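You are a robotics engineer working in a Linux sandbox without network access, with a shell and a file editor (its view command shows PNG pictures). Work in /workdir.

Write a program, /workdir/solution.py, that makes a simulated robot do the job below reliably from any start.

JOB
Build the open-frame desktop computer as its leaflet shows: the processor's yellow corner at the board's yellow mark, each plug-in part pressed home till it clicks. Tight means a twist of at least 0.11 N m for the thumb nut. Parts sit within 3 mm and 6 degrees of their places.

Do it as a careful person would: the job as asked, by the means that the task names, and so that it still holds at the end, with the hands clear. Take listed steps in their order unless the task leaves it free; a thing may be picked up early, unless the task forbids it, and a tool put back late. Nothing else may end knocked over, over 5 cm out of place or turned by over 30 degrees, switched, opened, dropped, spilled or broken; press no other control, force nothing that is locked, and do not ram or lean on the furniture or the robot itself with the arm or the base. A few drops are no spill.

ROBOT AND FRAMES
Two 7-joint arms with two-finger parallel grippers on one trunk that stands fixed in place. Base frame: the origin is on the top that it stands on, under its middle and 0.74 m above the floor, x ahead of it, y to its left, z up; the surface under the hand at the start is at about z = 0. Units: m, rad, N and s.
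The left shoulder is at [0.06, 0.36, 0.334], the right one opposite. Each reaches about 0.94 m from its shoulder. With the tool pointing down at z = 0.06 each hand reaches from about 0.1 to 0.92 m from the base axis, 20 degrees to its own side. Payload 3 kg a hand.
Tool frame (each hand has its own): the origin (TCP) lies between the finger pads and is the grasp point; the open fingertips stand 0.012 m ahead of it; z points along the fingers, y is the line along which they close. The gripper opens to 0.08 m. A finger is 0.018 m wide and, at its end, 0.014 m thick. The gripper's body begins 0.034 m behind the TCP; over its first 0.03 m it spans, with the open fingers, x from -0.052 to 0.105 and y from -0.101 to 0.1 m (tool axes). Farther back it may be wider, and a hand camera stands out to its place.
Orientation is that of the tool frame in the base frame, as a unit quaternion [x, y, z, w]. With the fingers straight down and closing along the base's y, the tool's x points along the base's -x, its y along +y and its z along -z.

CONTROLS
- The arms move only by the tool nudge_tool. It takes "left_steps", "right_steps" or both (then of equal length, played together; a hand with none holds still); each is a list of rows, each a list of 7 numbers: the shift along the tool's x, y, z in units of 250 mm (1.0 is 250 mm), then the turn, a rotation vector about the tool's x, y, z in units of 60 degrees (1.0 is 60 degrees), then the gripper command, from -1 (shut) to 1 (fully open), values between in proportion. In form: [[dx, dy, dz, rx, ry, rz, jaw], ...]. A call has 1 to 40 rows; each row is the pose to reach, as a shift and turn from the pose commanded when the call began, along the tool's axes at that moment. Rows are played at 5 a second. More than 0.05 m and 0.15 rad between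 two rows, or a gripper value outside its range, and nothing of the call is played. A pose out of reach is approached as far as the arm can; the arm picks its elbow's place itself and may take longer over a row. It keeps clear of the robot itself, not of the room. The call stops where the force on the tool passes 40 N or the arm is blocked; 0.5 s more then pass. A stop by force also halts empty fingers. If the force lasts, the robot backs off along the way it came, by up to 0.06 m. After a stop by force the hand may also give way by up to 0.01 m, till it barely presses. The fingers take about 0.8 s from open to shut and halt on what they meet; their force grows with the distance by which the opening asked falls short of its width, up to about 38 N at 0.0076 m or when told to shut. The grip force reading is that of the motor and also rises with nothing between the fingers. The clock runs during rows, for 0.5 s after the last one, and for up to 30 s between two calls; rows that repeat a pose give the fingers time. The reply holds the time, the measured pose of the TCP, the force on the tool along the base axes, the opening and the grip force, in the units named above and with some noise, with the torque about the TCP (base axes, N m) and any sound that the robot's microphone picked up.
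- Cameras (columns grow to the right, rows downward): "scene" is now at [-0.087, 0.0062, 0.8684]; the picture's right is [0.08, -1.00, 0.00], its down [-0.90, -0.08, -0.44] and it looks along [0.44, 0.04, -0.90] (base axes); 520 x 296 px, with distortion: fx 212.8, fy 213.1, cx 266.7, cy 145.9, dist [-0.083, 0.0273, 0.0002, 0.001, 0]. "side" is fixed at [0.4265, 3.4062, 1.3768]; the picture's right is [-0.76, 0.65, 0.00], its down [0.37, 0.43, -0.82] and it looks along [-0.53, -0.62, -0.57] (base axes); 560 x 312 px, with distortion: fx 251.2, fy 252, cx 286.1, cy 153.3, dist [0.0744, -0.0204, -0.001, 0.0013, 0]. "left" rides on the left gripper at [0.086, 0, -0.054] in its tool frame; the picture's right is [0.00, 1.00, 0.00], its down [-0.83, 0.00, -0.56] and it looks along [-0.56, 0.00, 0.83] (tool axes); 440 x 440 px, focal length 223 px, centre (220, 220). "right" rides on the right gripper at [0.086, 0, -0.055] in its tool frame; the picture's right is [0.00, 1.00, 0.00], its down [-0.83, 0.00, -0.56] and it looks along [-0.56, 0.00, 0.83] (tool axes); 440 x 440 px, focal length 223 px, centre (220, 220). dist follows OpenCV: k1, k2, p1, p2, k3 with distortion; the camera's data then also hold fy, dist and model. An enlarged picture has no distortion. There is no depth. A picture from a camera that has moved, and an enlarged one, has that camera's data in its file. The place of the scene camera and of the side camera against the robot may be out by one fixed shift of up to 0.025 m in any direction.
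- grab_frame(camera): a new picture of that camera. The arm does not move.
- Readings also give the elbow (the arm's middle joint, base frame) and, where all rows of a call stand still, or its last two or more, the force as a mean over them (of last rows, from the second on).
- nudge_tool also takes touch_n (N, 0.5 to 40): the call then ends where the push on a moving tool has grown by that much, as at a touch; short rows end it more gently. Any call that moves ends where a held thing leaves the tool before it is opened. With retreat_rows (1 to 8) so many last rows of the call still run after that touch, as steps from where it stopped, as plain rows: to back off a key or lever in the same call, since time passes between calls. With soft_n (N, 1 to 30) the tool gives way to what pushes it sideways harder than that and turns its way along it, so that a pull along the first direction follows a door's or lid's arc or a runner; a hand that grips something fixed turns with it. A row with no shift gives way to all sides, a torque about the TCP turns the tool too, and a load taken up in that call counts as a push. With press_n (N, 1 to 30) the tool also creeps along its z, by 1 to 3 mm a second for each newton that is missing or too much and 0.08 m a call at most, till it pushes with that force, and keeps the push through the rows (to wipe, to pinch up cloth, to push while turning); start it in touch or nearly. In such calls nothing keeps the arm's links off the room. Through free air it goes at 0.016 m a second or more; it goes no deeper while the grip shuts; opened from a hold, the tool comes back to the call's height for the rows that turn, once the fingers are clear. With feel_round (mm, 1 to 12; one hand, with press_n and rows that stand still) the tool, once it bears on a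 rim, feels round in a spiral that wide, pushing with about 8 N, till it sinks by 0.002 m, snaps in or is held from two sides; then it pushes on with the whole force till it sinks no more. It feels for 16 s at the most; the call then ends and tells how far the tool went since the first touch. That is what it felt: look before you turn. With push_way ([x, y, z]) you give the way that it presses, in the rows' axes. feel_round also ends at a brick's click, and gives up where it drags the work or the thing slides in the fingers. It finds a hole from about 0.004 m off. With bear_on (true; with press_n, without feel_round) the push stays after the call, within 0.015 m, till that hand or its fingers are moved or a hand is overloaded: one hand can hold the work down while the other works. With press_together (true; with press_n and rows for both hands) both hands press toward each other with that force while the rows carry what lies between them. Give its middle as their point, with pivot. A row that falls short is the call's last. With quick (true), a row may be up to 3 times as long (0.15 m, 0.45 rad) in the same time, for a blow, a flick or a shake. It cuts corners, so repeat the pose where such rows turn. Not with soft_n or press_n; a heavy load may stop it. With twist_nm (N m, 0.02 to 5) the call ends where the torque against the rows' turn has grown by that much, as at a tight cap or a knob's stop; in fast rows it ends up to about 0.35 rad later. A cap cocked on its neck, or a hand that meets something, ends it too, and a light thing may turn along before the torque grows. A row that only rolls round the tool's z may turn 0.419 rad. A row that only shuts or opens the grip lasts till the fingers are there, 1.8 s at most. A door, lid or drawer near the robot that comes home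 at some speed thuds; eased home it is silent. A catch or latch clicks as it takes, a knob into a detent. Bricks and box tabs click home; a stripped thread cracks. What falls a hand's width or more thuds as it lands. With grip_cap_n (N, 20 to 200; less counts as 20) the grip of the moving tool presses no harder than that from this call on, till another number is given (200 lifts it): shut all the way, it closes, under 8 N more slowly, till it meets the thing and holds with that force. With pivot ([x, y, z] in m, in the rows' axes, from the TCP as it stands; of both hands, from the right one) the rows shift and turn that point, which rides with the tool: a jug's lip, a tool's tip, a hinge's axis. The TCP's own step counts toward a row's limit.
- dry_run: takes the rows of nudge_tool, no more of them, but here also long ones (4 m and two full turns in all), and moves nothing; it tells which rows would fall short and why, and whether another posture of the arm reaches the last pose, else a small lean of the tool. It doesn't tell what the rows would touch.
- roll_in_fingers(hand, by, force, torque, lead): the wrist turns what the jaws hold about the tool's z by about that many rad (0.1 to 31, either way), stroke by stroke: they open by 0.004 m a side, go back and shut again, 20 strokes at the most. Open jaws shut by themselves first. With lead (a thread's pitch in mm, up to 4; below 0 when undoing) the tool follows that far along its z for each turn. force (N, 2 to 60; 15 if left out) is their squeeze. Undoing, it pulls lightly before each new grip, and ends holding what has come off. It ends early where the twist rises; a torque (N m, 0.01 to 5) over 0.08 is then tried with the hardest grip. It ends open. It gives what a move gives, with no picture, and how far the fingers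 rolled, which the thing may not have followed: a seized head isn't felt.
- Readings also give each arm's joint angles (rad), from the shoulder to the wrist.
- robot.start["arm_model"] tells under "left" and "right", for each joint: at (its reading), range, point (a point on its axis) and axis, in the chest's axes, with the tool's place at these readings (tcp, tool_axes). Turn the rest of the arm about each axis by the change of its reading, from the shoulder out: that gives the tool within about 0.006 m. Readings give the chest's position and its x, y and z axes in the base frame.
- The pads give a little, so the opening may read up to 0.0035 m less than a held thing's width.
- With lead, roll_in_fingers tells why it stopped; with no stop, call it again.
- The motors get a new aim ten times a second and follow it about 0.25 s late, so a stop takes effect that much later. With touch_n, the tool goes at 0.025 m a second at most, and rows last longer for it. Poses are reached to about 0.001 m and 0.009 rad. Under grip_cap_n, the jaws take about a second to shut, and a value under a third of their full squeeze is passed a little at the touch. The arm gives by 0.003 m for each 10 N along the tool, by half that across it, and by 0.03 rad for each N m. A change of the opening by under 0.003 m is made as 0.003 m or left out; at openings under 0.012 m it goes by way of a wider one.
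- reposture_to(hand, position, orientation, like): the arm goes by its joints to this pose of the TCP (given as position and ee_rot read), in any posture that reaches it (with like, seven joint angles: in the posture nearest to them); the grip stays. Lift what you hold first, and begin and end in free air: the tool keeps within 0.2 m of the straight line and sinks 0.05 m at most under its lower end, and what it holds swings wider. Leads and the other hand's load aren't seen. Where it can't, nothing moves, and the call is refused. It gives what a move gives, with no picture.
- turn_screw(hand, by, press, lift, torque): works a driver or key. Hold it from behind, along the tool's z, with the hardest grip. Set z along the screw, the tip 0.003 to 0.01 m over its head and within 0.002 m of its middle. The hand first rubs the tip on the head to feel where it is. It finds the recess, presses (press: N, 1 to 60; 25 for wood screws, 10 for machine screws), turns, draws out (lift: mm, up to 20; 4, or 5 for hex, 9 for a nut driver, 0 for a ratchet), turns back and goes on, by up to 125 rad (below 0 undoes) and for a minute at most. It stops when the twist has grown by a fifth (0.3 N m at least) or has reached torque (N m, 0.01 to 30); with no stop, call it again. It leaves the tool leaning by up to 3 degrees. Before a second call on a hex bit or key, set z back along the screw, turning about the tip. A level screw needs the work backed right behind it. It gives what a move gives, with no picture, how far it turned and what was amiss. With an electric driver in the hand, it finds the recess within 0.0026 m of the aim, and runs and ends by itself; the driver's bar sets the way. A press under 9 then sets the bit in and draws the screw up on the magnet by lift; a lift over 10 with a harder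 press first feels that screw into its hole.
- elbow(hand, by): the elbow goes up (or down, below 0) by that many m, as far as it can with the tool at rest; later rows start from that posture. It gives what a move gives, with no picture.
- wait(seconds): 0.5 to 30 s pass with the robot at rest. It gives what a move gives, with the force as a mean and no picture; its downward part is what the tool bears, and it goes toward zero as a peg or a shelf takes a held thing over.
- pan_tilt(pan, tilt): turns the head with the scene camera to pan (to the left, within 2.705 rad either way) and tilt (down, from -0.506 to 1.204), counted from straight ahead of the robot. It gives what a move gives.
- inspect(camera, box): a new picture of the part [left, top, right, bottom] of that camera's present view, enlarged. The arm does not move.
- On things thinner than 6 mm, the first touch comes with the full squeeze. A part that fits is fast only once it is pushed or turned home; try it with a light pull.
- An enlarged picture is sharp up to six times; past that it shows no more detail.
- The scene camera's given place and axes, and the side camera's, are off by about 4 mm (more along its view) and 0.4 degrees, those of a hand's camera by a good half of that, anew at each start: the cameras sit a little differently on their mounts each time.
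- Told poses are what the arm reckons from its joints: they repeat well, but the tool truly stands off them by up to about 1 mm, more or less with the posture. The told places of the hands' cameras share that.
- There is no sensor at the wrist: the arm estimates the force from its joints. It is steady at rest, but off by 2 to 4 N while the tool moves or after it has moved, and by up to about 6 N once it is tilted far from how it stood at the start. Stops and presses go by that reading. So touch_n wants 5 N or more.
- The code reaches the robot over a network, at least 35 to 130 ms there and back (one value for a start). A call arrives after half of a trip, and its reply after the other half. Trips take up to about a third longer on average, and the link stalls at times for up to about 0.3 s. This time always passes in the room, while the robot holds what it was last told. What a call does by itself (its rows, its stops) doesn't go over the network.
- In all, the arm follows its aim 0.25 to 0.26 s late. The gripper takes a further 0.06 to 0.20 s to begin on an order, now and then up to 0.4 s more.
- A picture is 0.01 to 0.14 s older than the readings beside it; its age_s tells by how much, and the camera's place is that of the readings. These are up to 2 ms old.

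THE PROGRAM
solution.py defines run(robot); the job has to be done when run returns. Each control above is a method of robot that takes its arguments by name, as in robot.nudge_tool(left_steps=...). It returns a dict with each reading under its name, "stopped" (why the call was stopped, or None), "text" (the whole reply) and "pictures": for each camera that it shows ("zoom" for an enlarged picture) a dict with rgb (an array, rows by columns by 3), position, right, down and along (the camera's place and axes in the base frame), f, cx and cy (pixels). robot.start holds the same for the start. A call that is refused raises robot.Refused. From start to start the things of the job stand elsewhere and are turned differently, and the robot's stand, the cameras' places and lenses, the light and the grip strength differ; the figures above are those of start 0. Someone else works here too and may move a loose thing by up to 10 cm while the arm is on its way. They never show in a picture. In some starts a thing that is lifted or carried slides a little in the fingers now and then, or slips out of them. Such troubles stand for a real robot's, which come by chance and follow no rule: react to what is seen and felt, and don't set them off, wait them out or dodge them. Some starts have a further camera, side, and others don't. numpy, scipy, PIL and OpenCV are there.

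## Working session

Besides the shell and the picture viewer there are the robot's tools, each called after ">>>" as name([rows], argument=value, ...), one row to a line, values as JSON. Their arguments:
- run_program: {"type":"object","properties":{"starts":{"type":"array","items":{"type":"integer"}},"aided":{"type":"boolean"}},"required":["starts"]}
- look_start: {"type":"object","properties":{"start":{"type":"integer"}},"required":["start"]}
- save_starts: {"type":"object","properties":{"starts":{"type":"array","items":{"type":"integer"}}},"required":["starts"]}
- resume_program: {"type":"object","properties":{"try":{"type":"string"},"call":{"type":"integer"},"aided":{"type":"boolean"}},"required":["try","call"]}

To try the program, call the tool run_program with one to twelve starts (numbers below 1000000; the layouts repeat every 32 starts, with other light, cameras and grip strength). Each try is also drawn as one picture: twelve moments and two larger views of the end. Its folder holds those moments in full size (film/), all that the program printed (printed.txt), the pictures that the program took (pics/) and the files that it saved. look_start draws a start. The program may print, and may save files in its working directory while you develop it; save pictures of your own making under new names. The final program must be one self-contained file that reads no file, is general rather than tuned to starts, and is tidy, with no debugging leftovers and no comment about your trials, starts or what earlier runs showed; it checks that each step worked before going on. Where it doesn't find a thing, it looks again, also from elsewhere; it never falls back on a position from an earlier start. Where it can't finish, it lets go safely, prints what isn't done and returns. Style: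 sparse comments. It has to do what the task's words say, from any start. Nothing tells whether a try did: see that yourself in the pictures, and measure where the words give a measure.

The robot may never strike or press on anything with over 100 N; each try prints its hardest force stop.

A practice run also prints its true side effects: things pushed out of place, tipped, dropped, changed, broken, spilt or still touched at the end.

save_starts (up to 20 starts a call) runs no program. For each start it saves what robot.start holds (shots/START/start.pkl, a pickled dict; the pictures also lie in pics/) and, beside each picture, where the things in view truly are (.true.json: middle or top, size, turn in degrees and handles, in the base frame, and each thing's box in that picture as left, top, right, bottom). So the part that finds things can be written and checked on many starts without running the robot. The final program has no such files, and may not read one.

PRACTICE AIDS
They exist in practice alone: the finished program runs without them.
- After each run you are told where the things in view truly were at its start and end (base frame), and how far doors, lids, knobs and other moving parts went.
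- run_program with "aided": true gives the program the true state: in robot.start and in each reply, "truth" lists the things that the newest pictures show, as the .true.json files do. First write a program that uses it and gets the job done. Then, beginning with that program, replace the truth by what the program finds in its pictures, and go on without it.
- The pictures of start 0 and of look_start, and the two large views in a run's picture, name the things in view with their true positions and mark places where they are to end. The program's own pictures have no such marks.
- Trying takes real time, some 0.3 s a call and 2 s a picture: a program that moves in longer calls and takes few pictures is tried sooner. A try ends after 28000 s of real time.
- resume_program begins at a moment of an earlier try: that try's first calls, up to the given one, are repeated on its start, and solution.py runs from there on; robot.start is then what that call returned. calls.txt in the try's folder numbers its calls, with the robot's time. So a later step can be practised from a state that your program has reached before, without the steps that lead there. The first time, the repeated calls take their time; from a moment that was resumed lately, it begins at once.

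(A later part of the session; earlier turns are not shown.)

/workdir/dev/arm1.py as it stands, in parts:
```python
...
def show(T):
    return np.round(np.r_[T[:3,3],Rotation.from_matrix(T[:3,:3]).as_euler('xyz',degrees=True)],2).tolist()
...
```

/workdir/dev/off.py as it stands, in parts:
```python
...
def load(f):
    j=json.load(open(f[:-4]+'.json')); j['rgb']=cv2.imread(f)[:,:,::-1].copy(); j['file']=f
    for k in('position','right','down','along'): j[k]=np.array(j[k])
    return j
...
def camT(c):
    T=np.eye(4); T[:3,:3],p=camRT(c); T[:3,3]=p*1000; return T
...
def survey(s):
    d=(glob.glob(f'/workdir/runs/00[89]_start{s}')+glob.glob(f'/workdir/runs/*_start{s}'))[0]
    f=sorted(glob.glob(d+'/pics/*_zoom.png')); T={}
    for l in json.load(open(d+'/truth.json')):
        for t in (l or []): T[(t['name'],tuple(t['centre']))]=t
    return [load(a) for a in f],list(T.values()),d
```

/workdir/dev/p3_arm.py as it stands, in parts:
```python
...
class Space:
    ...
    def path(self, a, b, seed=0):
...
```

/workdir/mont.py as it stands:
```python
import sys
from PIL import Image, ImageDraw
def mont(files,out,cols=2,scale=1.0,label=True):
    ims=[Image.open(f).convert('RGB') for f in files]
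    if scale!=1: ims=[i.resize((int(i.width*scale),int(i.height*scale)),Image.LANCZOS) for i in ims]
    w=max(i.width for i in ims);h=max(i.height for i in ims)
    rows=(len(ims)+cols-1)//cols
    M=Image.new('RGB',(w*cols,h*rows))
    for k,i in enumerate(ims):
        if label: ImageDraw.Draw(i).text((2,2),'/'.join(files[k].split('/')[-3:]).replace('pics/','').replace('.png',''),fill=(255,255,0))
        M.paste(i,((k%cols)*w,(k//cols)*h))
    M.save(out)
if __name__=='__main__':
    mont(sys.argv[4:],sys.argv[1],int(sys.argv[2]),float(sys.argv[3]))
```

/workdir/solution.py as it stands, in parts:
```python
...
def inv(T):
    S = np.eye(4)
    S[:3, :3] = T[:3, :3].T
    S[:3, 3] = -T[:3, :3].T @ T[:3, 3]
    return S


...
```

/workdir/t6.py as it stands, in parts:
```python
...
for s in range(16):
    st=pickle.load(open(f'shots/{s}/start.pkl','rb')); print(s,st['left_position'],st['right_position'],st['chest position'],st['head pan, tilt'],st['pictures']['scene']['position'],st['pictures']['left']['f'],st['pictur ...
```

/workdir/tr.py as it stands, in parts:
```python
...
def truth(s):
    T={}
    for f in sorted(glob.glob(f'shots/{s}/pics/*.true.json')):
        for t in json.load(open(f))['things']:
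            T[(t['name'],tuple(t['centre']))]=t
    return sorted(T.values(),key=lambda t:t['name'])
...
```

```bash
cd /workdir; cat dev/p3_arm.py dev/arm1.py dev/e2.py dev/off.py dev/dbg.py
```

```text
# ---------------------------------------------------------------- arm postures and paths

MOUNT = pose(86.0, 0, -54.5) @ pose(ry=-34.1) @ pose(rz=90)
HAND_BALLS = np.array([(0, y, -68, 38) for y in (-68, -23, 23, 68)] + [(82, 0, -66, 30), (45, 0, -88, 22)]
                      + [(0, y, -9, 21) for y in (-48, -16, 16, 48)], float)


def hand_down(x, y, z, yaw=0.0, lean=0.0):
    """Fingers down, the camera toward the robot at yaw 0; a lean of 34 has the camera look straight down."""
    return pose(x, y, z, rz=yaw) @ pose(ry=180 + lean)


def beads(a, b, radius):
    n = int(norm(np.subtract(b, a)) / radius) + 2
    return np.c_[np.linspace(a, b, n), np.full(n, radius)]


STAND = np.vstack([beads((5, 0, 120), (-160, 0, 830), 22), beads((-80, 0, 100), (42, 0, 100), 35),
                   [(0, 0, 30, 54), (-120, 0, 890, 75)]]
                  + [np.r_[beads((60, y, 130), (60, y, 300), 60), beads((55, y, 35), (-20, y, 35), 80)]
                     for y in (-360, 360)])


class Chain:
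    """One arm's kinematics, with balls that cover its links."""

    def __init__(self, model, chest):
        self.at, self.limits = np.array(model['at']), np.array(model['range'])
        self.points = P = apply(chest, 1000 * np.array(model['point']))
        self.axes = A = unit(np.array(model['axis']))
        tool = pose(*(1000 * np.array(model['tcp'])))
        tool[:3, :3] = Rotation.from_matrix(np.array(model['tool_axes']).T).as_matrix()
        self.tool = chest @ tool
        self.K = np.array([np.cross(np.eye(3), a) for a in A])
        fore = A[4] * np.sign(A[4] @ (P[4] - P[3]))
        balls = [(0, P[0] + s * A[1], 62) for s in (-55, 55)]
        balls += [(2, P[0] + t * (P[2] - P[0]), 60) for t in (0.3, 0.55, 0.8)]
        balls += [(2, P[3] + s * A[3], 62) for s in (-55, 55)]
        balls += [(4, P[4] - d * fore, 60) for d in (320, 250, 190)]
        balls += [(4, P[4] - d * fore + s * A[5], r) for d, r in ((125, 42), (62, 46), (0, 52)) for s in (-55, 55)]
        balls += [(6, apply(self.tool, (0, 0, -d)), 48) for d in (250, 187, 125)]
        balls += [(6, apply(self.tool, b[:3]), b[3]) for b in HAND_BALLS]
        self.link, self.middles, self.radii = (np.array(column) for column in zip(*balls))

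    def links(self, Q):
        d = (np.atleast_2d(Q) - self.at)[..., None, None]
        L = np.tile(np.eye(4), (len(d), 7, 1, 1))
        L[..., :3, :3] += np.sin(d) * self.K + (1 - np.cos(d)) * (self.K @ self.K)
        L[..., :3, 3] = self.points - (L[..., :3, :3] @ self.points[..., None])[..., 0]
        for i in range(1, 7):
            L[:, i] = L[:, i - 1] @ L[:, i]
        return L

    def tools(self, Q):
        return self.links(Q)[:, 6] @ self.tool

    def balls(self, Q, load=()):
        load = np.reshape(load, (-1, 4))
        L = self.links(Q)[:, np.r_[self.link, np.full(len(load), 6)]]
        middles = np.vstack([self.middles, apply(self.tool, load[:, :3])])
        return (L[..., :3, :3] @ middles[..., None])[..., 0] + L[..., :3, 3], np.r_[self.radii, load[:, 3]]

    def solve(self, T, Q, swing=None, rounds=45):
        """Joint angles for T from each seed in Q; `swing` asks for the elbow that far out of the upright plane."""
        Q = np.array(Q, float)
        swing = np.full(len(Q), np.nan) if swing is None else swing
        side = unit(np.cross((0, 0, 1), T[:3, 3] - 200 * T[:3, 2] - self.points[0]))
        for i in range(rounds + 1):
            L = self.links(Q)
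            F = L[:, 6] @ self.tool
            a = (L[..., :3, :3] @ self.axes[..., None])[..., 0]
            p = (L[..., :3, :3] @ self.points[..., None])[..., 0] + L[..., :3, 3]
            error = np.c_[(T[:3, 3] - F[:, :3, 3]) / 300,
                          Rotation.from_matrix(T[:3, :3] @ F[:, :3, :3].transpose(0, 2, 1)).as_rotvec()]
            if i == rounds:
                return Q, norm(error, axis=1) < 1.5e-3
            asked = np.isfinite(swing) * (0.4 if i < rounds - 10 else 0.0)
            row = (np.cross(a, p[:, 3:4] - p) @ side) * (np.arange(7) < 3) / 300 * asked[:, None]
            J = np.concatenate([np.cross(a, F[:, None, :3, 3] - p) / 300, a, row[..., None]], 2)
            error = np.c_[error, asked * (np.nan_to_num(swing) - (p[:, 3] - self.points[0]) @ side) / 300]
            for _ in range(2):
                step = np.linalg.solve(J @ J.transpose(0, 2, 1) + 2e-4 * np.eye(7), J @ error[..., None])[..., 0]
                stuck = ((Q <= self.limits[:, 0] + 0.03) & (step < 0)) | ((Q >= self.limits[:, 1] - 0.03) & (step > 0))
                if not stuck.any():
                    break
                J = J * ~stuck[..., None]
            step *= np.minimum(1, 0.4 / (norm(step, axis=1, keepdims=True) + 1e-9))
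            Q = np.clip(Q + step, self.limits[:, 0] + 0.03, self.limits[:, 1] - 0.03)

    def postures(self, T, near, spare=0):
        way = T[:3, 3] - 200 * T[:3, 2] - self.points[0]
        heading = np.arctan2(way[1], way[0]) * self.axes[0, 2]
        seeds = [(s, heading, 0.25, 0, 2.3, 0, 0.9, roll) for s in (0, -90, 90, -190, 190) for roll in (-2.6, -0.8, 1.0)]
        loose = np.vstack([near, np.random.default_rng(spare).uniform(*self.limits.T, (spare, 7))])
        seeds = np.vstack([seeds, np.c_[np.full(len(loose), np.nan), loose]])
        Q, solved = self.solve(T, seeds[:, 1:], seeds[:, 0])
        return Q[solved]

    def strain(self, Q):
        margin = np.minimum(Q - self.limits[:, 0], self.limits[:, 1] - Q)
        wanted = np.array([0.3, 0.3, 0.3, 0.14, 0.3, 0.3, 0.3])
        elbow = self.balls(Q)[0][:, 5:7, 2].mean(1)
        return (3 * (np.maximum(0, 1 - margin / wanted) ** 2).sum(1) + 0.35 * np.abs(Q[:, [2, 4]]).sum(1)
                + np.maximum(0, 560 - elbow) / 200)


def box_distance(P, T, half):
    d = np.abs(apply(inv(T), P)) - half
    return norm(np.maximum(d, 0), axis=-1) + np.minimum(d.max(-1), 0)


def ball_distance(P, balls):
    square = (P * P).sum(-1)[..., None] + (balls[:, :3] ** 2).sum(1) - 2 * P @ balls[:, :3].T
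    return (np.sqrt(np.maximum(square, 0)) - balls[:, 3]).min(-1)


class Space:
    """What an arm has to keep off: the room's boxes, the things' boxes, the robot's stand and the other arm."""

    def __init__(self, chain, room, things, other, load=()):
        self.chain, self.room, self.things, self.load = chain, room, things, load
        self.balls = np.vstack([STAND, np.reshape(other, (-1, 4))])

    def clearance(self, Q, in_transit=True):
        P, r = self.chain.balls(Q, self.load)
        P, r = P[:, 2:], r[2:]
        hand = len(self.chain.radii) - len(HAND_BALLS) - 2
        own = ball_distance(P[:, 5:], self.balls) - r[5:]
        far = ball_distance(P[:, :5], self.balls[np.abs(self.balls[:, 1] - self.chain.points[0, 1]) > 1]) - r[:5]
        upper = (norm(P[:, hand - 3:, None] - np.concatenate([self.chain.balls(Q)[0][:, :2], P[:, :3]], 1)[:, None],
                      axis=-1).min(2) - 60 - r[hand - 3:])
        free = np.min([box_distance(P, *b) for b in self.room], 0) - r
        low = np.min([P[..., 2]] + [box_distance(P, *b) for b in self.things], 0) - r
        if not in_transit:
            own, free, low = own[:, :hand + 1], free[:, :hand + 6], low[:, :hand]
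        return np.hstack([own, far, upper, free, low]).min(1)

    def passable(self, a, b, margin):
        return self.clearance(np.linspace(a, b, int(np.abs(b - a).max() / 0.03) + 2)).min() > margin

    def path(self, a, b, seed=0):
        margin = min(18.0, self.clearance(np.array([a, b])).min() - 2.0)
        if self.passable(a, b, margin):
            return [a, b]
        rng = np.random.default_rng(seed)
        trees = [[(a, None)], [(b, None)]]
        for k in range(900):
            middle = a + rng.uniform() * (b - a)
            aim = np.clip(middle + rng.normal(size=7) * min(1.2, 0.15 + k / 150), *(self.chain.limits.T + [[0.1], [-0.1]]))
            tips = []
            for tree in (trees if k % 2 else trees[::-1]):
                node = min(tree, key=lambda n: norm(n[0] - aim))
                line = np.linspace(node[0], aim, int(np.abs(aim - node[0]).max() / 0.03) + 2)
                blocked = np.flatnonzero(self.clearance(line) <= margin)
                if len(blocked):
                    if blocked[0] < 6:
                        break
                    aim = line[blocked[0] - 3]
                tree.append((aim, node))
                tips.append((tree[-1], not len(blocked)))
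            if len(tips) == 2 and tips[1][1]:
                halves = [[], []]
                for half, (node, _) in zip(halves, tips if k % 2 else tips[::-1]):
                    while node:
                        half.append(node[0])
                        node = node[1]
                return self.shortened(halves[0][::-1] + halves[1][1:], margin)
        return None

    def shortened(self, path, margin):
        for _ in range(2):
            points = [q for a, b in zip(path, path[1:]) for q in np.linspace(a, b, 4)[:-1]] + [path[-1]]
            path, i = [points[0]], 0
            while i < len(points) - 1:
                i = next((j for j in range(len(points) - 1, i + 1, -1) if self.passable(points[i], points[j], margin)), i + 1)
                path.append(points[i])
            path = path[::-1]
        return path


import time
np.set_printoptions(suppress=True,precision=3,linewidth=170)
def show(T):
    return np.round(np.r_[T[:3,3],Rotation.from_matrix(T[:3,:3]).as_euler('xyz',degrees=True)],2).tolist()
def readT(r,side):
    T=np.eye(4); T[:3,:3]=Rotation.from_quat(r[side+'_ee_rot']).as_matrix(); T[:3,3]=1000*np.array(r[side+'_position']); return T
def roomof(x,y):
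    return [(pose(x+600,0,0),np.array([500,2000,2000.])),(pose(0,y-1120,0),np.array([2000,500,2000.])),(pose(x,y,133,ry=36)@pose(x=40),np.array([42,210,165.]))]
class Arm:
    def __init__(s,robot,side):
        s.robot,s.side=robot,side; st=robot.start
        s.ch=Chain(st['arm_model'][side],pose(*(1000*np.array(st['chest position'])))); s.take(st); s.cmd=s.T; s.jaw=1.; s.load=()
        s.room=roomof(583,90); s.things=[(pose(300,0,0),np.array([400,700,55.]))]
    def take(s,r):
        s.r=r; s.T=readT(r,s.side); s.q=np.array(r[s.side+'_joint angles'])
    def space(s):
        P,r=s.other.ch.balls(s.other.q); return Space(s.ch,s.room,s.things,np.c_[P[0],r],s.load)
    def go(s,T):
        sp=s.space(); t=time.time()
        for spare in(0,60,300):
            Q=s.ch.postures(T,s.q,spare)
            if not len(Q): continue
            c=sp.clearance(Q); cost=s.ch.strain(Q)+np.maximum(0,30-c)/15+.1*np.abs(Q-s.q).max(1)+100*(c<0)
            if cost.min()<3: break
        if not len(Q) or cost.min()>100: print('NO POSTURE',show(T),len(Q) and c.max()); return False
        path=sp.path(s.q,Q[cost.argmin()])
        if path is None: print('NO PATH',show(T)); return False
        for a,b in zip(path,path[1:]):
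            n=int(np.abs(b-a)[:6].max()/1.2)+1
            for q in np.linspace(a,b,n+1)[1:]:
                G=T if np.allclose(q,path[-1]) else s.ch.tools(q)[0]
                try: r=s.robot.reposture_to(hand=s.side,position=(G[:3,3]/1000).tolist(),orientation=Rotation.from_matrix(G[:3,:3]).as_quat().tolist(),like=q.tolist())
                except s.robot.Refused as e: print('REFUSED',e,q); s.cmd=s.T; return False
                s.take(r); s.cmd=G
                if r['stopped'] or np.abs(s.q-q).max()>.1: print('ODD',r['stopped'],s.q-q)
        if len(path)>2 or cost.min()>2: print('go',s.side,show(T),len(path),'cost %.1f'%cost.min(),s.q)
        return True
    def nudge(s,G,jaw=None,step=40,hold=0,**kw):
        if jaw is not None: s.jaw=jaw/40-1
        d=untwist(inv(s.cmd)@G); n=int(max(norm(d[:3])/step,norm(d[3:])/7))+1
        rows=[(np.r_[d[:3]/250,d[3:]/60]*k/n).tolist()+[s.jaw] for k in range(1,n+1)]; rows+=[rows[-1]]*hold
        r=s.robot.nudge_tool(**{s.side+'_steps':rows},**kw); s.take(r); s.cmd=s.T if r['stopped'] else G
        return r
    def aim(s,P,dist,yaw=0,lean=0):
        T=hand_down(0,0,0,yaw,lean); cam=T@MOUNT
        return s.go(shifted(T,*(np.array(P)-dist*cam[:3,2]-cam[:3,3])))
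    def zoom(s,z,P=None,tag=''):
        u=v=220
        if P is not None:
            Q=apply(inv(s.T@MOUNT),P); u,v=np.clip(Q[:2]/Q[2]*223+220,220/z,440-220/z)
        h=220/z; r=s.robot.inspect(camera=s.side,box=[float(u-h),float(v-h),float(u+h),float(v+h)]); return r
def arms(robot):
    L,R=Arm(robot,'left'),Arm(robot,'right'); L.other,R.other=R,L; return L,R
import json
def camera_at(eye,P,yaw):
    z=unit(np.subtract(P,eye)); x=unit(np.cross(pose(rz=yaw)[:3,0],z)); T=np.eye(4); T[:3,:3]=np.c_[x,np.cross(z,x),z]; T[:3,3]=eye
    return T@inv(MOUNT)
def run(robot):
    L,R=arms(robot); truth=[]
    def keep(r): truth.append(r.get('truth')); return r
    keep(robot.start)
    L.go(hand_down(260,380,480)); R.go(hand_down(260,-340,480))
    r=robot.pan_tilt(pan=0.0,tilt=1.05)
    keep(robot.grab_frame(camera='scene'))
    keep(robot.inspect(camera='scene',box=[130,10,390,158]))
    keep(robot.inspect(camera='scene',box=[130,90,390,238]))
    for A,s in((L,1),(R,-1)):
        for (x,y),(cx,cy) in(((470,450),(340,360)),((470,150),(340,130)),((150,160),(290,130)),((170,490),(300,380))):
            if A.go(camera_at((cx,s*cy,470),(x,s*y,0),0)): keep(A.zoom(2.2,tag='survey'))
        A.go(hand_down(260,s*340,480))
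    json.dump(truth,open('truth.json','w'))
import json,glob,os,sys,numpy as np,cv2
from scipy.spatial.transform import Rotation as Rot
def load(f):
    j=json.load(open(f[:-4]+'.json')); j['rgb']=cv2.imread(f)[:,:,::-1].copy(); j['file']=f
    for k in('position','right','down','along'): j[k]=np.array(j[k])
    return j
def camRT(c):
    M=np.c_[c['right'],c['down'],c['along']]; U,_,V=np.linalg.svd(M); return U@V,c['position']
def session(d):
    f=sorted(glob.glob(d+'/pics/*_zoom.png')); tags=[l.split()[1:4] for l in open(d+'/printed.txt') if l.startswith('VIEW')]
    S={}
    for a,t in zip(f,tags): 
        c=load(a); c['tag']=t; S.setdefault(t[0],[]).append(c)
    return S
def sheet(ims,out,cols,scale=1):
    ims=[cv2.resize(i,None,fx=scale,fy=scale,interpolation=cv2.INTER_CUBIC if scale>1 else cv2.INTER_AREA) if scale!=1 else i for i in ims]
    h=max(i.shape[0] for i in ims);w=max(i.shape[1] for i in ims);r=(len(ims)+cols-1)//cols
    M=np.zeros((r*h,cols*w,3),np.uint8)
    for k,i in enumerate(ims): M[k//cols*h:k//cols*h+i.shape[0],k%cols*w:k%cols*w+i.shape[1]]=i if i.ndim==3 else i[...,None]
    cv2.imwrite(out,M[:,:,::-1])
def gam(im,g=.6):
    x=im/255.; x=x/max(np.percentile(x,99.5),.2); return (np.clip(x,0,1)**g*255).astype(np.uint8)
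for _f in ('p0_base','p1_fit','p2_parts','p2_find','dbg'):
    if os.path.exists(f'/workdir/dev/{_f}.py'): exec(open(f'/workdir/dev/{_f}.py').read())
np.set_printoptions(suppress=True,precision=3,linewidth=170)
def camT(c):
    T=np.eye(4); T[:3,:3],p=camRT(c); T[:3,3]=p*1000; return T
def ortho(view,T,x0,x1,y0,y1,res=.15,gridmm=10,g=.6):
    xs=np.arange(x0,x1,res); ys=np.arange(y1,y0,-res); X,Y=np.meshgrid(xs,ys)
    uv=view.project(apply(T,np.stack([X,Y,0*X],-1))).astype(np.float32)
    im=cv2.remap(gam(view.rgb,g),uv,None,cv2.INTER_CUBIC)
    if gridmm:
        ov=im.copy()
        for x in np.arange(np.ceil(x0/gridmm)*gridmm,x1,gridmm):
            u=int(round((x-x0)/res)); cv2.line(ov,(u,0),(u,im.shape[0]),(0,255,255),1); cv2.putText(im,'%d'%x,(u+2,12),0,.4,(255,255,0),1)
        for y in np.arange(np.ceil(y0/gridmm)*gridmm,y1,gridmm):
            v=int(round((y1-y)/res)); cv2.line(ov,(0,v),(im.shape[1],v),(0,255,255),1); cv2.putText(im,'%d'%y,(2,v-2),0,.4,(255,255,0),1)
        im=cv2.addWeighted(im,.75,ov,.25,0)
    return im
def bind(shape):
    """per sample: solid, vertex a, vertex b, t"""
    out=[]
    for s in shape.samples:
        so=shape.solids[int(s[14])]; best=None
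        for a,b,n1,n2 in so.edges:
            if np.allclose(n1,s[6:9]) and np.allclose(n2,s[9:12]):
                t=(s[:3]-a)@(b-a)/((b-a)@(b-a))
                if -1e-6<=t<=1+1e-6 and norm(a+t*(b-a)-s[:3])<1e-5: best=(a,b,t);break
        a,b,t=best
        out.append((int(s[14]),norm(so.points-a,axis=1).argmin(),norm(so.points-b,axis=1).argmin(),t))
    return out
def bundle(build,par,pics,T,C=None,sigC=(1e-4,)*6,sigT=(3,3,3,1,1,2),sigD=(.4,.4,.4,.08,.08,.08),ground='table',reach=(1.5,1.5,1,1,.7,.7,.5,.5,.4,.4),sigP=2.,fixed=(),D=None,step=1.5,others=None):
    """T: part pose; C: camera correction; D: per-view deviation"""
    C=np.eye(4) if C is None else C; par=dict(par); names=[k for k in par if k not in fixed]; par0=dict(par)
    views=[View(c,c['T'] if 'T' in c else camT(c),c.get('others',())) for c in pics]; told=[v.T for v in views]
    D=np.zeros((len(pics),6)) if D is None else D.copy(); totC=np.zeros(6); totT=np.zeros(6); n=len(names)
    for span in reach:
        sh=Shape(build(par),step)
        off=np.cumsum([0]+[len(s.points) for s in sh.solids])
        ia=np.zeros(len(sh.samples),int); ib=ia.copy(); tt=np.zeros(len(ia))
        for i,so in enumerate(sh.solids):
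            m=np.flatnonzero(sh.samples[:,14]==i)
            if not len(m): continue
            A=np.array([e[0] for e in so.edges]);B=np.array([e[1] for e in so.edges]); P=sh.samples[m,:3]
            t=np.clip(((P[:,None]-A)*(B-A)).sum(-1)/np.maximum(((B-A)**2).sum(-1),1e-12),0,1); d=norm(A+t[...,None]*(B-A)-P[:,None],axis=-1); e=d.argmin(1)
            tt[m]=t[np.arange(len(m)),e]
            ia[m]=off[i]+norm(so.points[None]-A[e][:,None],axis=-1).argmin(1); ib[m]=off[i]+norm(so.points[None]-B[e][:,None],axis=-1).argmin(1)
        dV=[(np.vstack([s.points for s in build({**par,k:par[k]+.01})])-sh.points)/.01 for k in names]
        sh.samples=np.c_[sh.samples,np.arange(len(ia))]
        Js=[];R=[]
        for i,v in enumerate(views):
            v.T=told[i]@C@twist(D[i])
            o=Outline(sh,T,v,ground,most=3000)
            if len(o.uv)<4: continue
            px=max(2.,span*np.median(o.scale)); st=max(1.,round(px/6)); offs,found=peaks(o,int(np.ceil(px/st)),st)
            J=np.zeros((len(offs),n+12+6*len(views))); ids=o.samples[:,15].astype(int)
            for k in range(n):
                d=dV[k][ia[ids]]*(1-tt[ids,None])+dV[k][ib[ids]]*tt[ids,None]
                if d.any(): J[:,k]=((v.project(apply(T,o.points+.01*d))-o.uv)*o.across).sum(1)/.01
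            J[:,n:n+6]=o.slopes(T,T); Jc=-o.slopes(T,v.T); J[:,n+6:n+12]=Jc; J[:,n+12+6*i:n+18+6*i]=Jc
            Js.append(J);R.append(np.c_[offs,found,o.weight,np.full(len(offs),px)])
        J=np.vstack(Js);offs,found,wt,px=np.vstack(R).T
        sig=np.maximum(np.r_[[sigP]*n,sigT,sigC,np.tile(sigD,len(views))],1e-4); tot=np.r_[[par[k]-par0[k] for k in names],totT,totC,D.ravel()]
        x=np.zeros(J.shape[1])
        for width in(1,.6,.4,.3):
            w=wt*found/(1+((offs-J@x)/(width*px))**2)**2/(.5*px)**2
            H=J.T*w@J+np.diag(sig**-2.); x=np.linalg.solve(H,J.T*w@offs-tot/sig**2)
        for k,nm in enumerate(names): par[nm]+=x[k]
        T=T@twist(x[n:n+6]); totT+=x[n:n+6]; C=C@twist(x[n+6:n+12]); totC+=x[n+6:n+12]; D+=x[n+12:].reshape(-1,6)
    sd=np.sqrt(np.diag(np.linalg.inv(H)))
    print(' '.join('%s=%.2f%s'%(k,par[k],'?' if sd[i]>.15 else '') for i,k in enumerate(names)))
    print('T',show(T),'C',np.round(untwist(C),2),'score %.2f'%((wt*found*np.exp(-((offs-J@x)/(.6*px))**2)).sum()/wt.sum()))
    for i,v in enumerate(views): v.T=told[i]@C@twist(D[i])
    return par,T,C,D,views,Shape(build(par),step)
class P_(dict):
    __getattr__=dict.__getitem__
def slotp(name,x,y,a,b,h): return {name+'x':x,name+'y':y,name+'a':a,name+'b':b,name+'h':h}
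def slotb(p,n,paint,z0=0,**k): return box(p[n+'x']-p[n+'a'],p[n+'x']+p[n+'a'],p[n+'y']-p[n+'b'],p[n+'y']+p[n+'b'],z0,p[n+'h'],paint,**k)
def survey(s):
    d=(glob.glob(f'/workdir/runs/00[89]_start{s}')+glob.glob(f'/workdir/runs/*_start{s}'))[0]
    f=sorted(glob.glob(d+'/pics/*_zoom.png')); T={}
    for l in json.load(open(d+'/truth.json')):
        for t in (l or []): T[(t['name'],tuple(t['centre']))]=t
    return [load(a) for a in f],list(T.values()),d
def overlay(view, things, scale=2, ground='any', g=.6):
    x=view.rgb/255.; x=x/max(np.percentile(x,99.5),.2); im=(np.clip(x,0,1)**g*255).astype(np.uint8)
    im=cv2.resize(im,None,fx=scale,fy=scale,interpolation=cv2.INTER_CUBIC)
    for shape,T in things:
        o=Outline(shape,T,view,ground,most=4000)
        for (u,v),w in zip((o.uv+.5)*scale-.5,o.weight):
            cv2.circle(im,(int(round(u*16)),int(round(v*16))),16,(255,0,255) if w>.4 else (0,255,255),-1,cv2.LINE_AA,4)
    return im
def show(T):
    return np.round(np.r_[T[:3,3],Rotation.from_matrix(T[:3,:3]).as_euler('xyz',degrees=True)],2).tolist()
```

```bash
cd /workdir; ls runs/008_start0 runs/008_start0/pics runs/008_start0/film v | head -150; python3 -c "
import json
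T=json.load(open('runs/008_start0/truth.json'))
for t in T[0]: print(t)
"; cat runs/008_start0/printed.txt; cat t12.py t9.py t10.py t11.py
```

```text
runs/008_start0:
calls.txt
film
film.png
pics
printed.txt
solution.py
truth.json

runs/008_start0/film:
00_0s.png
01_6s.png
02_6s.png
03_7s.png
04_7s.png
05_12s.png
06_12s.png
07_18s.png
08_18s.png
09_25s.png
10_25s.png
11_25s.png

runs/008_start0/pics:
000_left.json
000_left.png
000_right.json
000_right.png
000_scene.json
000_scene.png
000_side.json
000_side.png
006_scene.json
006_scene.png
007_zoom.json
007_zoom.png
008_zoom.json
008_zoom.png
010_zoom.json
010_zoom.png
012_zoom.json
012_zoom.png
015_zoom.json
015_zoom.png
017_zoom.json
017_zoom.png
021_zoom.json
021_zoom.png
023_zoom.json
023_zoom.png
025_zoom.json
025_zoom.png
027_zoom.json
027_zoom.png

v:
CR.pk
CR2.pk
a.png
b.png
board.pk
board2.pk
c.png
coarse.pk
det0.pk
det8.pk
{'name': 'open computer frame', 'centre': [0.363, 0.08, 0.019], 'size': [0.215, 0.215, 0.038], 'yaw': -91.0, 'tilt': 0, 'foot_top_z': [0.0, 0.038]}
{'name': 'main board', 'centre': [0.346, 0.33, 0.036], 'size': [0.17, 0.17, 0.033], 'yaw': -92.0, 'tilt': 0, 'foot_top_z': [0.02, 0.053]}
{'name': 'brass spacer', 'centre': [0.515, 0.217, 0.007], 'size': [0.012, 0.012, 0.014], 'yaw': 65.0, 'tilt': 0, 'foot_top_z': [0.0, 0.014]}
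{'name': 'brass spacer', 'centre': [0.544, 0.466, 0.007], 'size': [0.012, 0.012, 0.014], 'yaw': 140.0, 'tilt': 0, 'foot_top_z': [0.0, 0.014]}
{'name': 'processor', 'centre': [0.53, 0.299, 0.002], 'size': [0.04, 0.04, 0.005], 'yaw': 92.0, 'tilt': 0, 'foot_top_z': [0.0, 0.005]}
{'name': 'thumb nut', 'centre': [0.395, 0.43, 0.005], 'size': [0.016, 0.016, 0.01], 'yaw': 117.0, 'tilt': 0, 'foot_top_z': [0.0, 0.01]}
{'name': 'thumb nut', 'centre': [0.587, 0.47, 0.005], 'size': [0.016, 0.016, 0.01], 'yaw': 130.0, 'tilt': 0, 'foot_top_z': [0.0, 0.01]}
{'name': 'memory module', 'centre': [0.396, -0.092, 0.026], 'size': [0.006, 0.133, 0.034], 'yaw': -90.0, 'tilt': 0, 'foot_top_z': [0.009, 0.043]}
{'name': 'memory module', 'centre': [0.396, -0.13, 0.026], 'size': [0.006, 0.133, 0.034], 'yaw': -90.0, 'tilt': 0, 'foot_top_z': [0.009, 0.043]}
{'name': 'graphics card', 'centre': [0.158, -0.147, 0.01], 'size': [0.152, 0.019, 0.07], 'yaw': 89.0, 'tilt': 90, 'foot_top_z': [0.0, 0.019]}
{'name': 'power module', 'centre': [0.421, -0.175, 0.029], 'size': [0.009, 0.05, 0.04], 'yaw': -90.0, 'tilt': 0, 'foot_top_z': [0.009, 0.049]}
{'name': 'power button module', 'centre': [0.282, -0.291, 0.016], 'size': [0.016, 0.016, 0.026], 'yaw': -79.0, 'tilt': 90, 'foot_top_z': [0.008, 0.024]}
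{'name': 'drive module', 'centre': [0.516, -0.189, 0.007], 'size': [0.08, 0.02, 0.013], 'yaw': -74.0, 'tilt': 0, 'foot_top_z': [0.0, 0.013]}
{'name': 'heat sink', 'centre': [0.541, 0.085, 0.02], 'size': [0.056, 0.085, 0.04], 'yaw': -90.0, 'tilt': 0, 'foot_top_z': [0.0, 0.04]}
{'name': 'cooling fan', 'centre': [0.534, -0.063, 0.007], 'size': [0.056, 0.056, 0.014], 'yaw': -91.0, 'tilt': 0, 'foot_top_z': [0.0, 0.014]}
{'name': 'computer leaflet', 'centre': [0.683, 0.09, 0.133], 'size': [0.42, 0.193, 0.265], 'yaw': -90.0, 'tilt': 0, 'foot_top_z': [0.0, 0.265]}
import sys,time,pickle; sys.path.insert(0,'dev')
from off import *
R=pickle.load(open('v/coarse.pk','rb'))
NAMES={SPACER:'brass spacer',NUT:'thumb nut',DRIVE:'drive module',PROCESSOR:'processor',SINK:'heat sink',FAN:'cooling fan',BUTTON:'power button module',CARD:'graphics card',PAD:'processor block'}
def world(s):
    P,T,d=survey(s); g=lambda n:[t for t in T if t['name']==n][0]
    TT=lambda t,z:pose(1000*t['centre'][0],1000*t['centre'][1],z,rz=t['yaw'])
    vs=[View(c,camT(c)) for c in P[2:]]
    b=g('main board'); e=R[s][1][1][:2,3]-1000*np.array(b['centre'][:2])
    L=search(LEAFLET.shape,[pose(540,0,0,rz=-90)],[View(P[0],shifted(camT(P[0]),-e[0],-e[1]))],grid((160,260,0),6),(8,8,15,.5,.5,1),'any',6).T; L[2,3]=0
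    H=TT(g('power module'),0)@pose(5,-60,0)
    things=[(FRAME.shape,TT(g('open computer frame'),0)),(BOARD.shape,TT(b,23)),(STOCKED.shape,H),(LEAFLET.shape,L),(FOOTING.shape,pose())]
    for v in vs: v.others=things
    return vs,T,L
if __name__=='__main__':
  out=[]
  for s in map(int,sys.argv[1:]):
    vs,T,L=world(s); t0=time.time()
    B=np.array([(-60,L[1,3]-640),(L[0,3]+180,L[1,3]+590)])
    for vi,v in enumerate(vs):
        si=Sight(v); tv=TopView(si,2,B)
        for part,n in NAMES.items():
            for sc,G in spot(tv,part,part.rests,8 if part.turns==0 else 4):
                X=apply(G,part.shape.middle); ts=[t for t in T if t['name']==n]
                dist=min([norm(X[:2]-1000*np.array(t['centre'][:2])) for t in ts]+[999]) if ts else -1
                out.append((s,vi,part.name,sc,dist,*X))
    print(s,'%.1f'%(time.time()-t0),end=' ',flush=True)
  pickle.dump(out,open(f'v/det{sys.argv[1]}.pk','wb'))
import sys,time,pickle; sys.path.insert(0,'dev')
from off import *
B=np.array([(-120,-760),(760,760.)])
def tr(T,n): return [t for t in T if t['name']==n]
ims=[]; R={}
for s in map(int,sys.argv[1:]):
    P,T,d=survey(s); t0=time.time()
    v=View(P[1],camT(P[1])); si=Sight(v); tv=TopView(si,5,B); out=[]; got={}
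    for part,n in((FRAME,'open computer frame'),(BOARD,'main board'),(STOCKED,'power module')):
        m=tv.matches(part,pose(),3); t=tr(T,n)
        fits=[refine(part.shape,m[0][1]@pose(rz=k),[v],(8,8,8,.1,.1,3),'table',reach=(6,4,3,2)) for k in (0,90,180,270)]
        sc=[f.score+.5*si.painted(part.shape,f.T) for f in fits]; f=fits[np.argmax(sc)]; got[part]=f.T
        X=f.T@(IN_HOLDER[2][1] if part is STOCKED else pose())
        out.append('%s %.2f/%.2f %d %s %s %s'%(part.name[:5],m[0][0],m[1][0],np.argmax(sc),np.round(sorted(sc)[::-1][:2],2),np.round(X[:2,3]-1000*np.array(t[0]['centre'][:2])),round(wrap(yaw_of(X)-t[0]['yaw']))))
    v0=View(P[0],camT(P[0]))
    f=search(LEAFLET.shape,[pose(540,0,0,rz=-90)],[v0],grid((160,260,0),6),(8,8,15,.5,.5,1),'any',6)
    print(s,*out,'L %.2f'%f.score,np.round(f.T[:3,3]),'%.1f'%(time.time()-t0))
    R[s]=(f.T,got)
    if s<4: ims.append(overlay(v0,[(LEAFLET.shape,f.T)],1.2))
sheet(ims,'v/c.png',2); pickle.dump({s:(a,[g[p] for p in (FRAME,BOARD,STOCKED)]) for s,(a,g) in R.items()},open('v/coarse.pk','wb'))
import sys,time,pickle; sys.path.insert(0,'dev')
from off import *
R=pickle.load(open('v/coarse.pk','rb')); ims=[]
for s in range(16):
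    P,T,d=survey(s)
    v0=View(P[0],camT(P[0]))
    f=search(LEAFLET.shape,[pose(540,0,0,rz=-90)],[v0],grid((160,260,0),6),(8,8,15,.5,.5,1),'any',6)
    b=[t for t in T if t['name']=='main board'][0]; e=R[s][1][1][:2,3]-1000*np.array(b['centre'][:2])
    T0=shifted(f.T,-e[0],-e[1]); T0[2,3]=0
    vs=[View(c,camT(c)) for c in P[2:]]
    g=refine(LEAFLET.shape,T0,vs,(15,15,1,.3,.3,1),'table',frame=T0,reach=(12,8,5,3,2))
    print(s,'%.2f'%f.score,np.round(f.T[:3,3]),np.round(T0[:2,3]),'%.2f'%g.score,show(g.T),[t['centre'] for t in T if 'leaf' in t['name']])
    if s in(0,2): ims+=[overlay(v0,[(LEAFLET.shape,f.T)],1)]+[overlay(vs[i],[(LEAFLET.shape,g.T)],1) for i in(1,5)]
sheet(ims,'v/c.png',3)
import sys,time,pickle; sys.path.insert(0,'dev')
from off import *
R=pickle.load(open('v/coarse.pk','rb')); ims=[]
MAT=Part('mat',[box(-620,620,-700,0,-2,0,'table')],step=6)
for s in range(16):
    P,T,d=survey(s)
    c=load(sorted(glob.glob(d+'/pics/*_scene.png'))[-1]); K=np.array([[c['f'],0,c['cx']-.5],[0,c['fy'],c['cy']-.5],[0,0,1]]); K2=K.copy(); K2[1,1]=c['f']
    c['rgb']=cv2.undistort(c['rgb'],K,np.array(c['dist']),None,K2)
    b=[t for t in T if t['name']=='main board'][0]; e=R[s][1][1][:2,3]-1000*np.array(b['centre'][:2])
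    v0=View(c,shifted(camT(c),-e[0],-e[1]))
    f=search(LEAFLET.shape,[pose(540,0,0,rz=-90)],[v0],grid((160,260,0),6),(8,8,15,.5,.5,1),'any',6)
    v0.others=[(LEAFLET.shape,f.T)]
    m=search(MAT.shape,[pose(f.T[0,3]+180,f.T[1,3],0,rz=-90)],[v0],grid((60,60,0),6),(8,8,15,.1,.1,.5),'any',6)
    vs=[View(c,camT(c)) for c in P[2:]]; T0=m.T.copy(); T0[2,3]=0
    g=refine(MAT.shape,T0,vs,(15,15,.1,.01,.01,.1),'any',frame=T0,reach=(20,12,8,5,3))
    print(s,'%.2f'%f.score,np.round(f.T[:3,3]),'%.2f'%m.score,np.round(m.T[:3,3]),'%.2f'%g.score,show(g.T))
    if s in(1,11): ims+=[overlay(v0,[(MAT.shape,m.T)],1)]+[overlay(vs[i],[(MAT.shape,g.T)],1) for i in(0,4,7)]
sheet(ims,'v/c.png',4,.8)
```

View /workdir/start0/pics/000_scene.png

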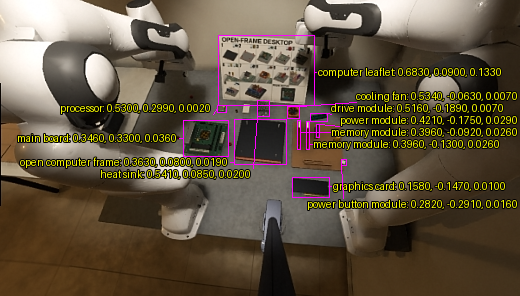

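```bash
cd /workdir; python3 mont.py v/a.png 4 0.9 runs/008_start0/pics/0{10,12,15,17,21,23,25,27}_zoom.png; cat runs/008_start0/calls.txt | cut -c1-200 | head -12; for r in 2 3 4 5 6 7; do echo $r $(ls runs/00${r}_start0/pics | grep -c png); done; python3 - <<E
import pickle
s=pickle.load(open('shots/0/start.pkl','rb'))
print(s.keys()); print(s['text'][:1500])
E
```

```text
1 2.3 s reposture_to
2 4.1 s reposture_to
3 5.9 s reposture_to
4 7.0 s pan_tilt
5 7.1 s grab_frame
6 7.1 s inspect
7 7.2 s inspect
8 9.1 s reposture_to
9 9.1 s inspect
10 10.8 s reposture_to
11 10.9 s inspect
12 12.2 s reposture_to
2 13
3 14
4 13
5 77
6 8
7 33
dict_keys(['stopped', 'text', 't', 'left_position', 'left_ee_rot', 'left_contact_force', 'left_moment', 'left_grip_width', 'left_finger_force', 'left_joint angles', 'left_elbow', 'right_position', 'right_ee_rot', 'right_contact_force', 'right_moment', 'right_grip_width', 'right_finger_force', 'right_joint angles', 'right_elbow', 'chest position', 'chest axes', 'head pan, tilt', 'pictures', 'arm_model'])
t: 0.0
left_position: [0.5072, 0.4404, 0.2551]
left_ee_rot: [0.0, 1.0, -0.001, 0.001]
left_contact_force: [0.0, 0.0, 0.0]
left_moment: [0.0, 0.0, 0.0]
left_grip_width: 0.0799
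left_finger_force: 0.0
left_joint angles: [-0.182, -0.175, 0.003, 2.484, 0.003, 0.831, -0.182]
left_elbow: [0.0861, 0.3649, 0.6602]
right_position: [0.5986, -0.1309, 0.3236]
right_ee_rot: [0.001, 1.0, 0.0, -0.001]
right_contact_force: [0.0, 0.0, 0.0]
right_moment: [0.0, 0.0, 0.0]
right_grip_width: 0.0799
right_finger_force: 0.0
right_joint angles: [0.325, 0.12, 0.08, 1.939, -0.01, 1.084, 0.41]
right_elbow: [0.1712, -0.316, 0.638]
chest position: [0.0, 0.0, 0.3341]
chest axes: [[1.0, 0.0, 0.0], [0.0, 1.0, 0.0], [0.0, 0.0, 1.0]]
head pan, tilt: [0.084, 1.117]
```

View /workdir/v/a.png

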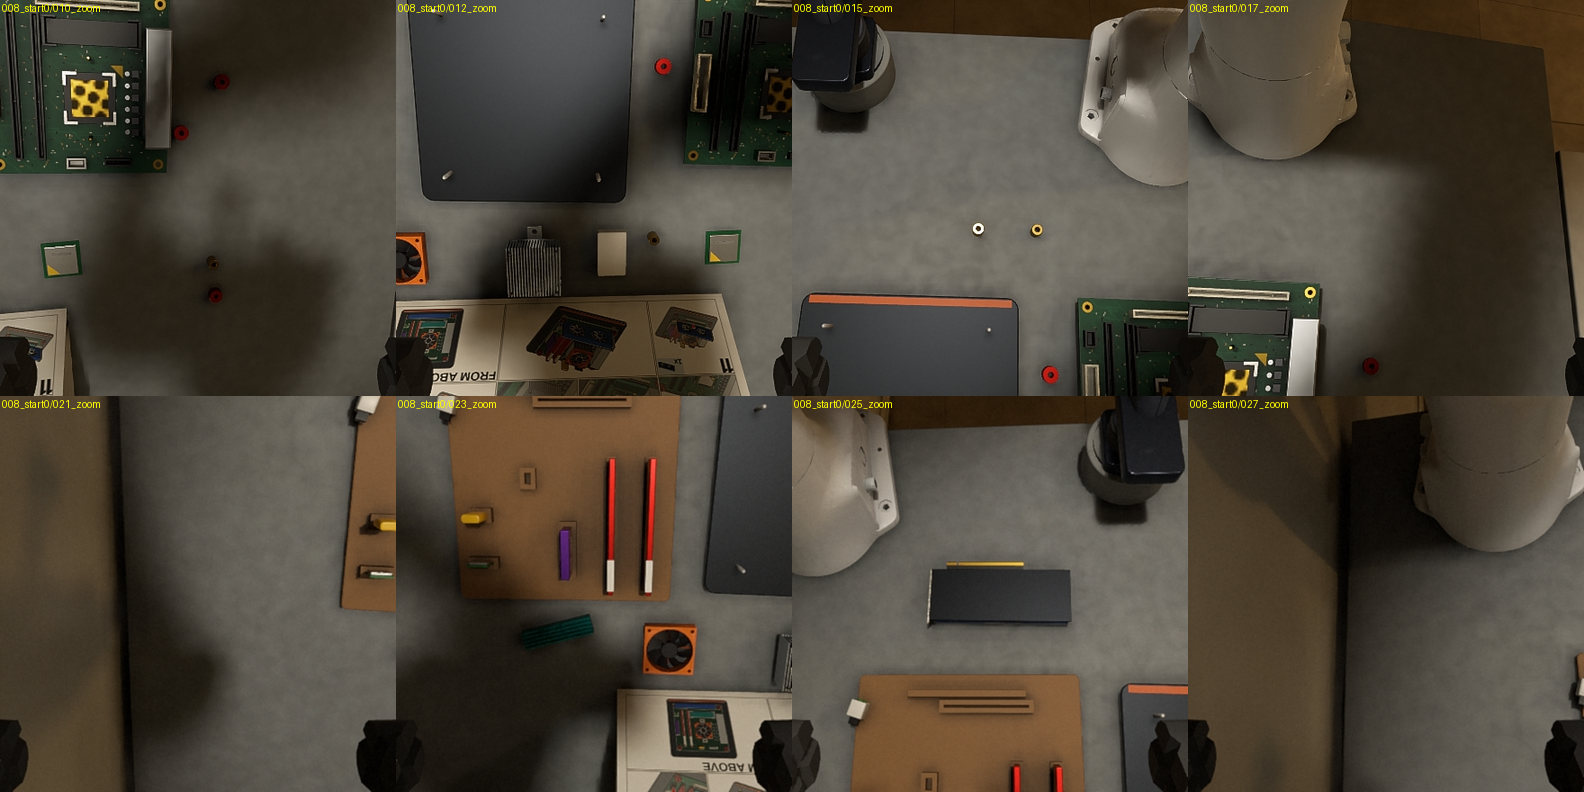

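```bash
cd /workdir; python3 - <<E
import json,glob
f=sorted(glob.glob('runs/005_start0/pics/*_zoom.json'))
for a in f[10:13]: print(open(a).read()[:700].replace('\n','').replace(' ',''))
print(open('runs/008_start0/pics/000_left.json').read().replace('\n','').replace(' ',''))
import sys; sys.path.insert(0,'dev')
from off import *
import pickle
for s in range(4):
    st=pickle.load(open(f'shots/{s}/start.pkl','rb'))
    for side in('left','right'):
        T=np.eye(4); T[:3,:3]=Rot.from_quat(st[side+'_ee_rot']).as_matrix(); T[:3,3]=1000*np.array(st[side+'_position'])
        c=st['pictures'][side]; c={k:np.array(v) for k,v in c.items()}
        print(s,side,show(inv(T)@camT(c)),c['f'],c['rgb'].shape)
print(st['arm_model']['left']['range'])
for p in (BOARD,FRAME,STOCKED,SINK,FOOTING): print(p.name,len(p.shape.samples),len(p.shape.planes))
import collections
D=collections.defaultdict(list)
for s in range(16):
    P,T,d=survey(s)
    for t in T: D[t['name']].append(t['centre'])
for k,v in D.items(): v=np.array(v)*1000; print(k,len(v),v.min(0),v.max(0))
E
```

```text
{"position":[0.2969,0.4126,0.2884],"right":[0.8631,0.5051,0.0032],"down":[0.4735,-0.811,0.3436],"along":[0.1761,-0.295,-0.9391],"f":512.5,"cx":220.0,"cy":220.0,"age_s":0.024}
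{"position":[0.3628,0.0794,0.3214],"right":[-0.0014,1.0,-0.0058],"down":[1.0,0.0014,0.0003],"along":[0.0003,-0.0058,-1.0],"f":445.9,"cx":220.0,"cy":220.0,"age_s":0.038}
{"position":[0.1941,0.0813,0.2699],"right":[0.0049,1.0,-0.003],"down":[0.8264,-0.0024,0.5632],"along":[0.5632,-0.0053,-0.8264],"f":445.9,"cx":220.0,"cy":220.0,"age_s":0.03}
{"position":[0.4207,0.4405,0.3096],"right":[-0.0015,1.0,-0.0038],"down":[0.8268,0.0034,0.5625],"along":[0.5625,-0.0023,-0.8268],"f":223.0,"cx":220.0,"cy":220.0,"age_s":0.035}
0 left [86.39, -0.01, -54.67, -34.11, -0.1, 89.91] 223.0 (440, 440, 3)
0 right [85.61, 0.03, -54.33, -34.15, -0.04, 89.89] 223.0 (440, 440, 3)
1 left [85.4, -0.3, -54.9, -34.16, 0.03, 89.98] 223.0 (440, 440, 3)
1 right [86.0, 0.2, -54.4, -34.11, 0.04, 89.96] 223.0 (440, 440, 3)
2 left [86.4, 0.44, -55.0, -34.34, 0.05, 90.07] 223.0 (440, 440, 3)
2 right [85.5, 0.3, -54.2, -34.31, -0.03, 89.98] 223.0 (440, 440, 3)
3 left [85.31, 0.14, -54.73, -34.12, 0.02, 89.96] 223.0 (440, 440, 3)
3 right [85.6, -0.4, -54.3, -34.13, 0.03, 90.03] 223.0 (440, 440, 3)
[[-2.86234, 2.86234], [-1.72788, 1.72788], [-2.86234, 2.86234], [0.10472, 3.03687], [-2.86234, 2.86234], [-0.57596, 3.12414], [-3.64774, 2.07694]]
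main board 7566 499
frame 2440 164
card holder 4692 234
heat sink 5160 272
robot 5932 232
open computer frame 16 [ 226. -141.   19.] [364.  80.  19.]
main board 16 [250. 131.  36.] [364. 330.  36.]
brass spacer 64 [29. -6.  7.] [623. 476.   7.]
processor 16 [410. -24.   2.] [538. 299.  16.]
thumb nut 64 [  48. -150.    5.] [631. 524.   5.]
memory module 32 [ 290. -331.   26.] [428. -92.  26.]
graphics card 16 [  28. -575.   10.] [615. -32.  17.]
power module 16 [ 315. -375.   29.] [ 448. -175.   29.]
power button module 15 [   5. -533.    8.] [538. 117.  16.]
drive module 15 [ 244. -517.    7.] [ 622. -180.    7.]
heat sink 12 [ 459. -149.   20.] [594. 359.  20.]
cooling fan 11 [ 399. -232.    7.] [537.  -8.   7.]
computer leaflet 5 [583. -60. 133.] [688.  90. 133.]
wireless card 16 [ 329. -465.   25.] [ 456. -265.   25.]
boot stick 16 [ 281. -466.   30.] [ 408. -265.   30.]
card holder 5 [ 255. -330.   10.] [ 361. -180.   10.]
processor block 3 [422.   0.   7.] [531. 120.   7.]
```

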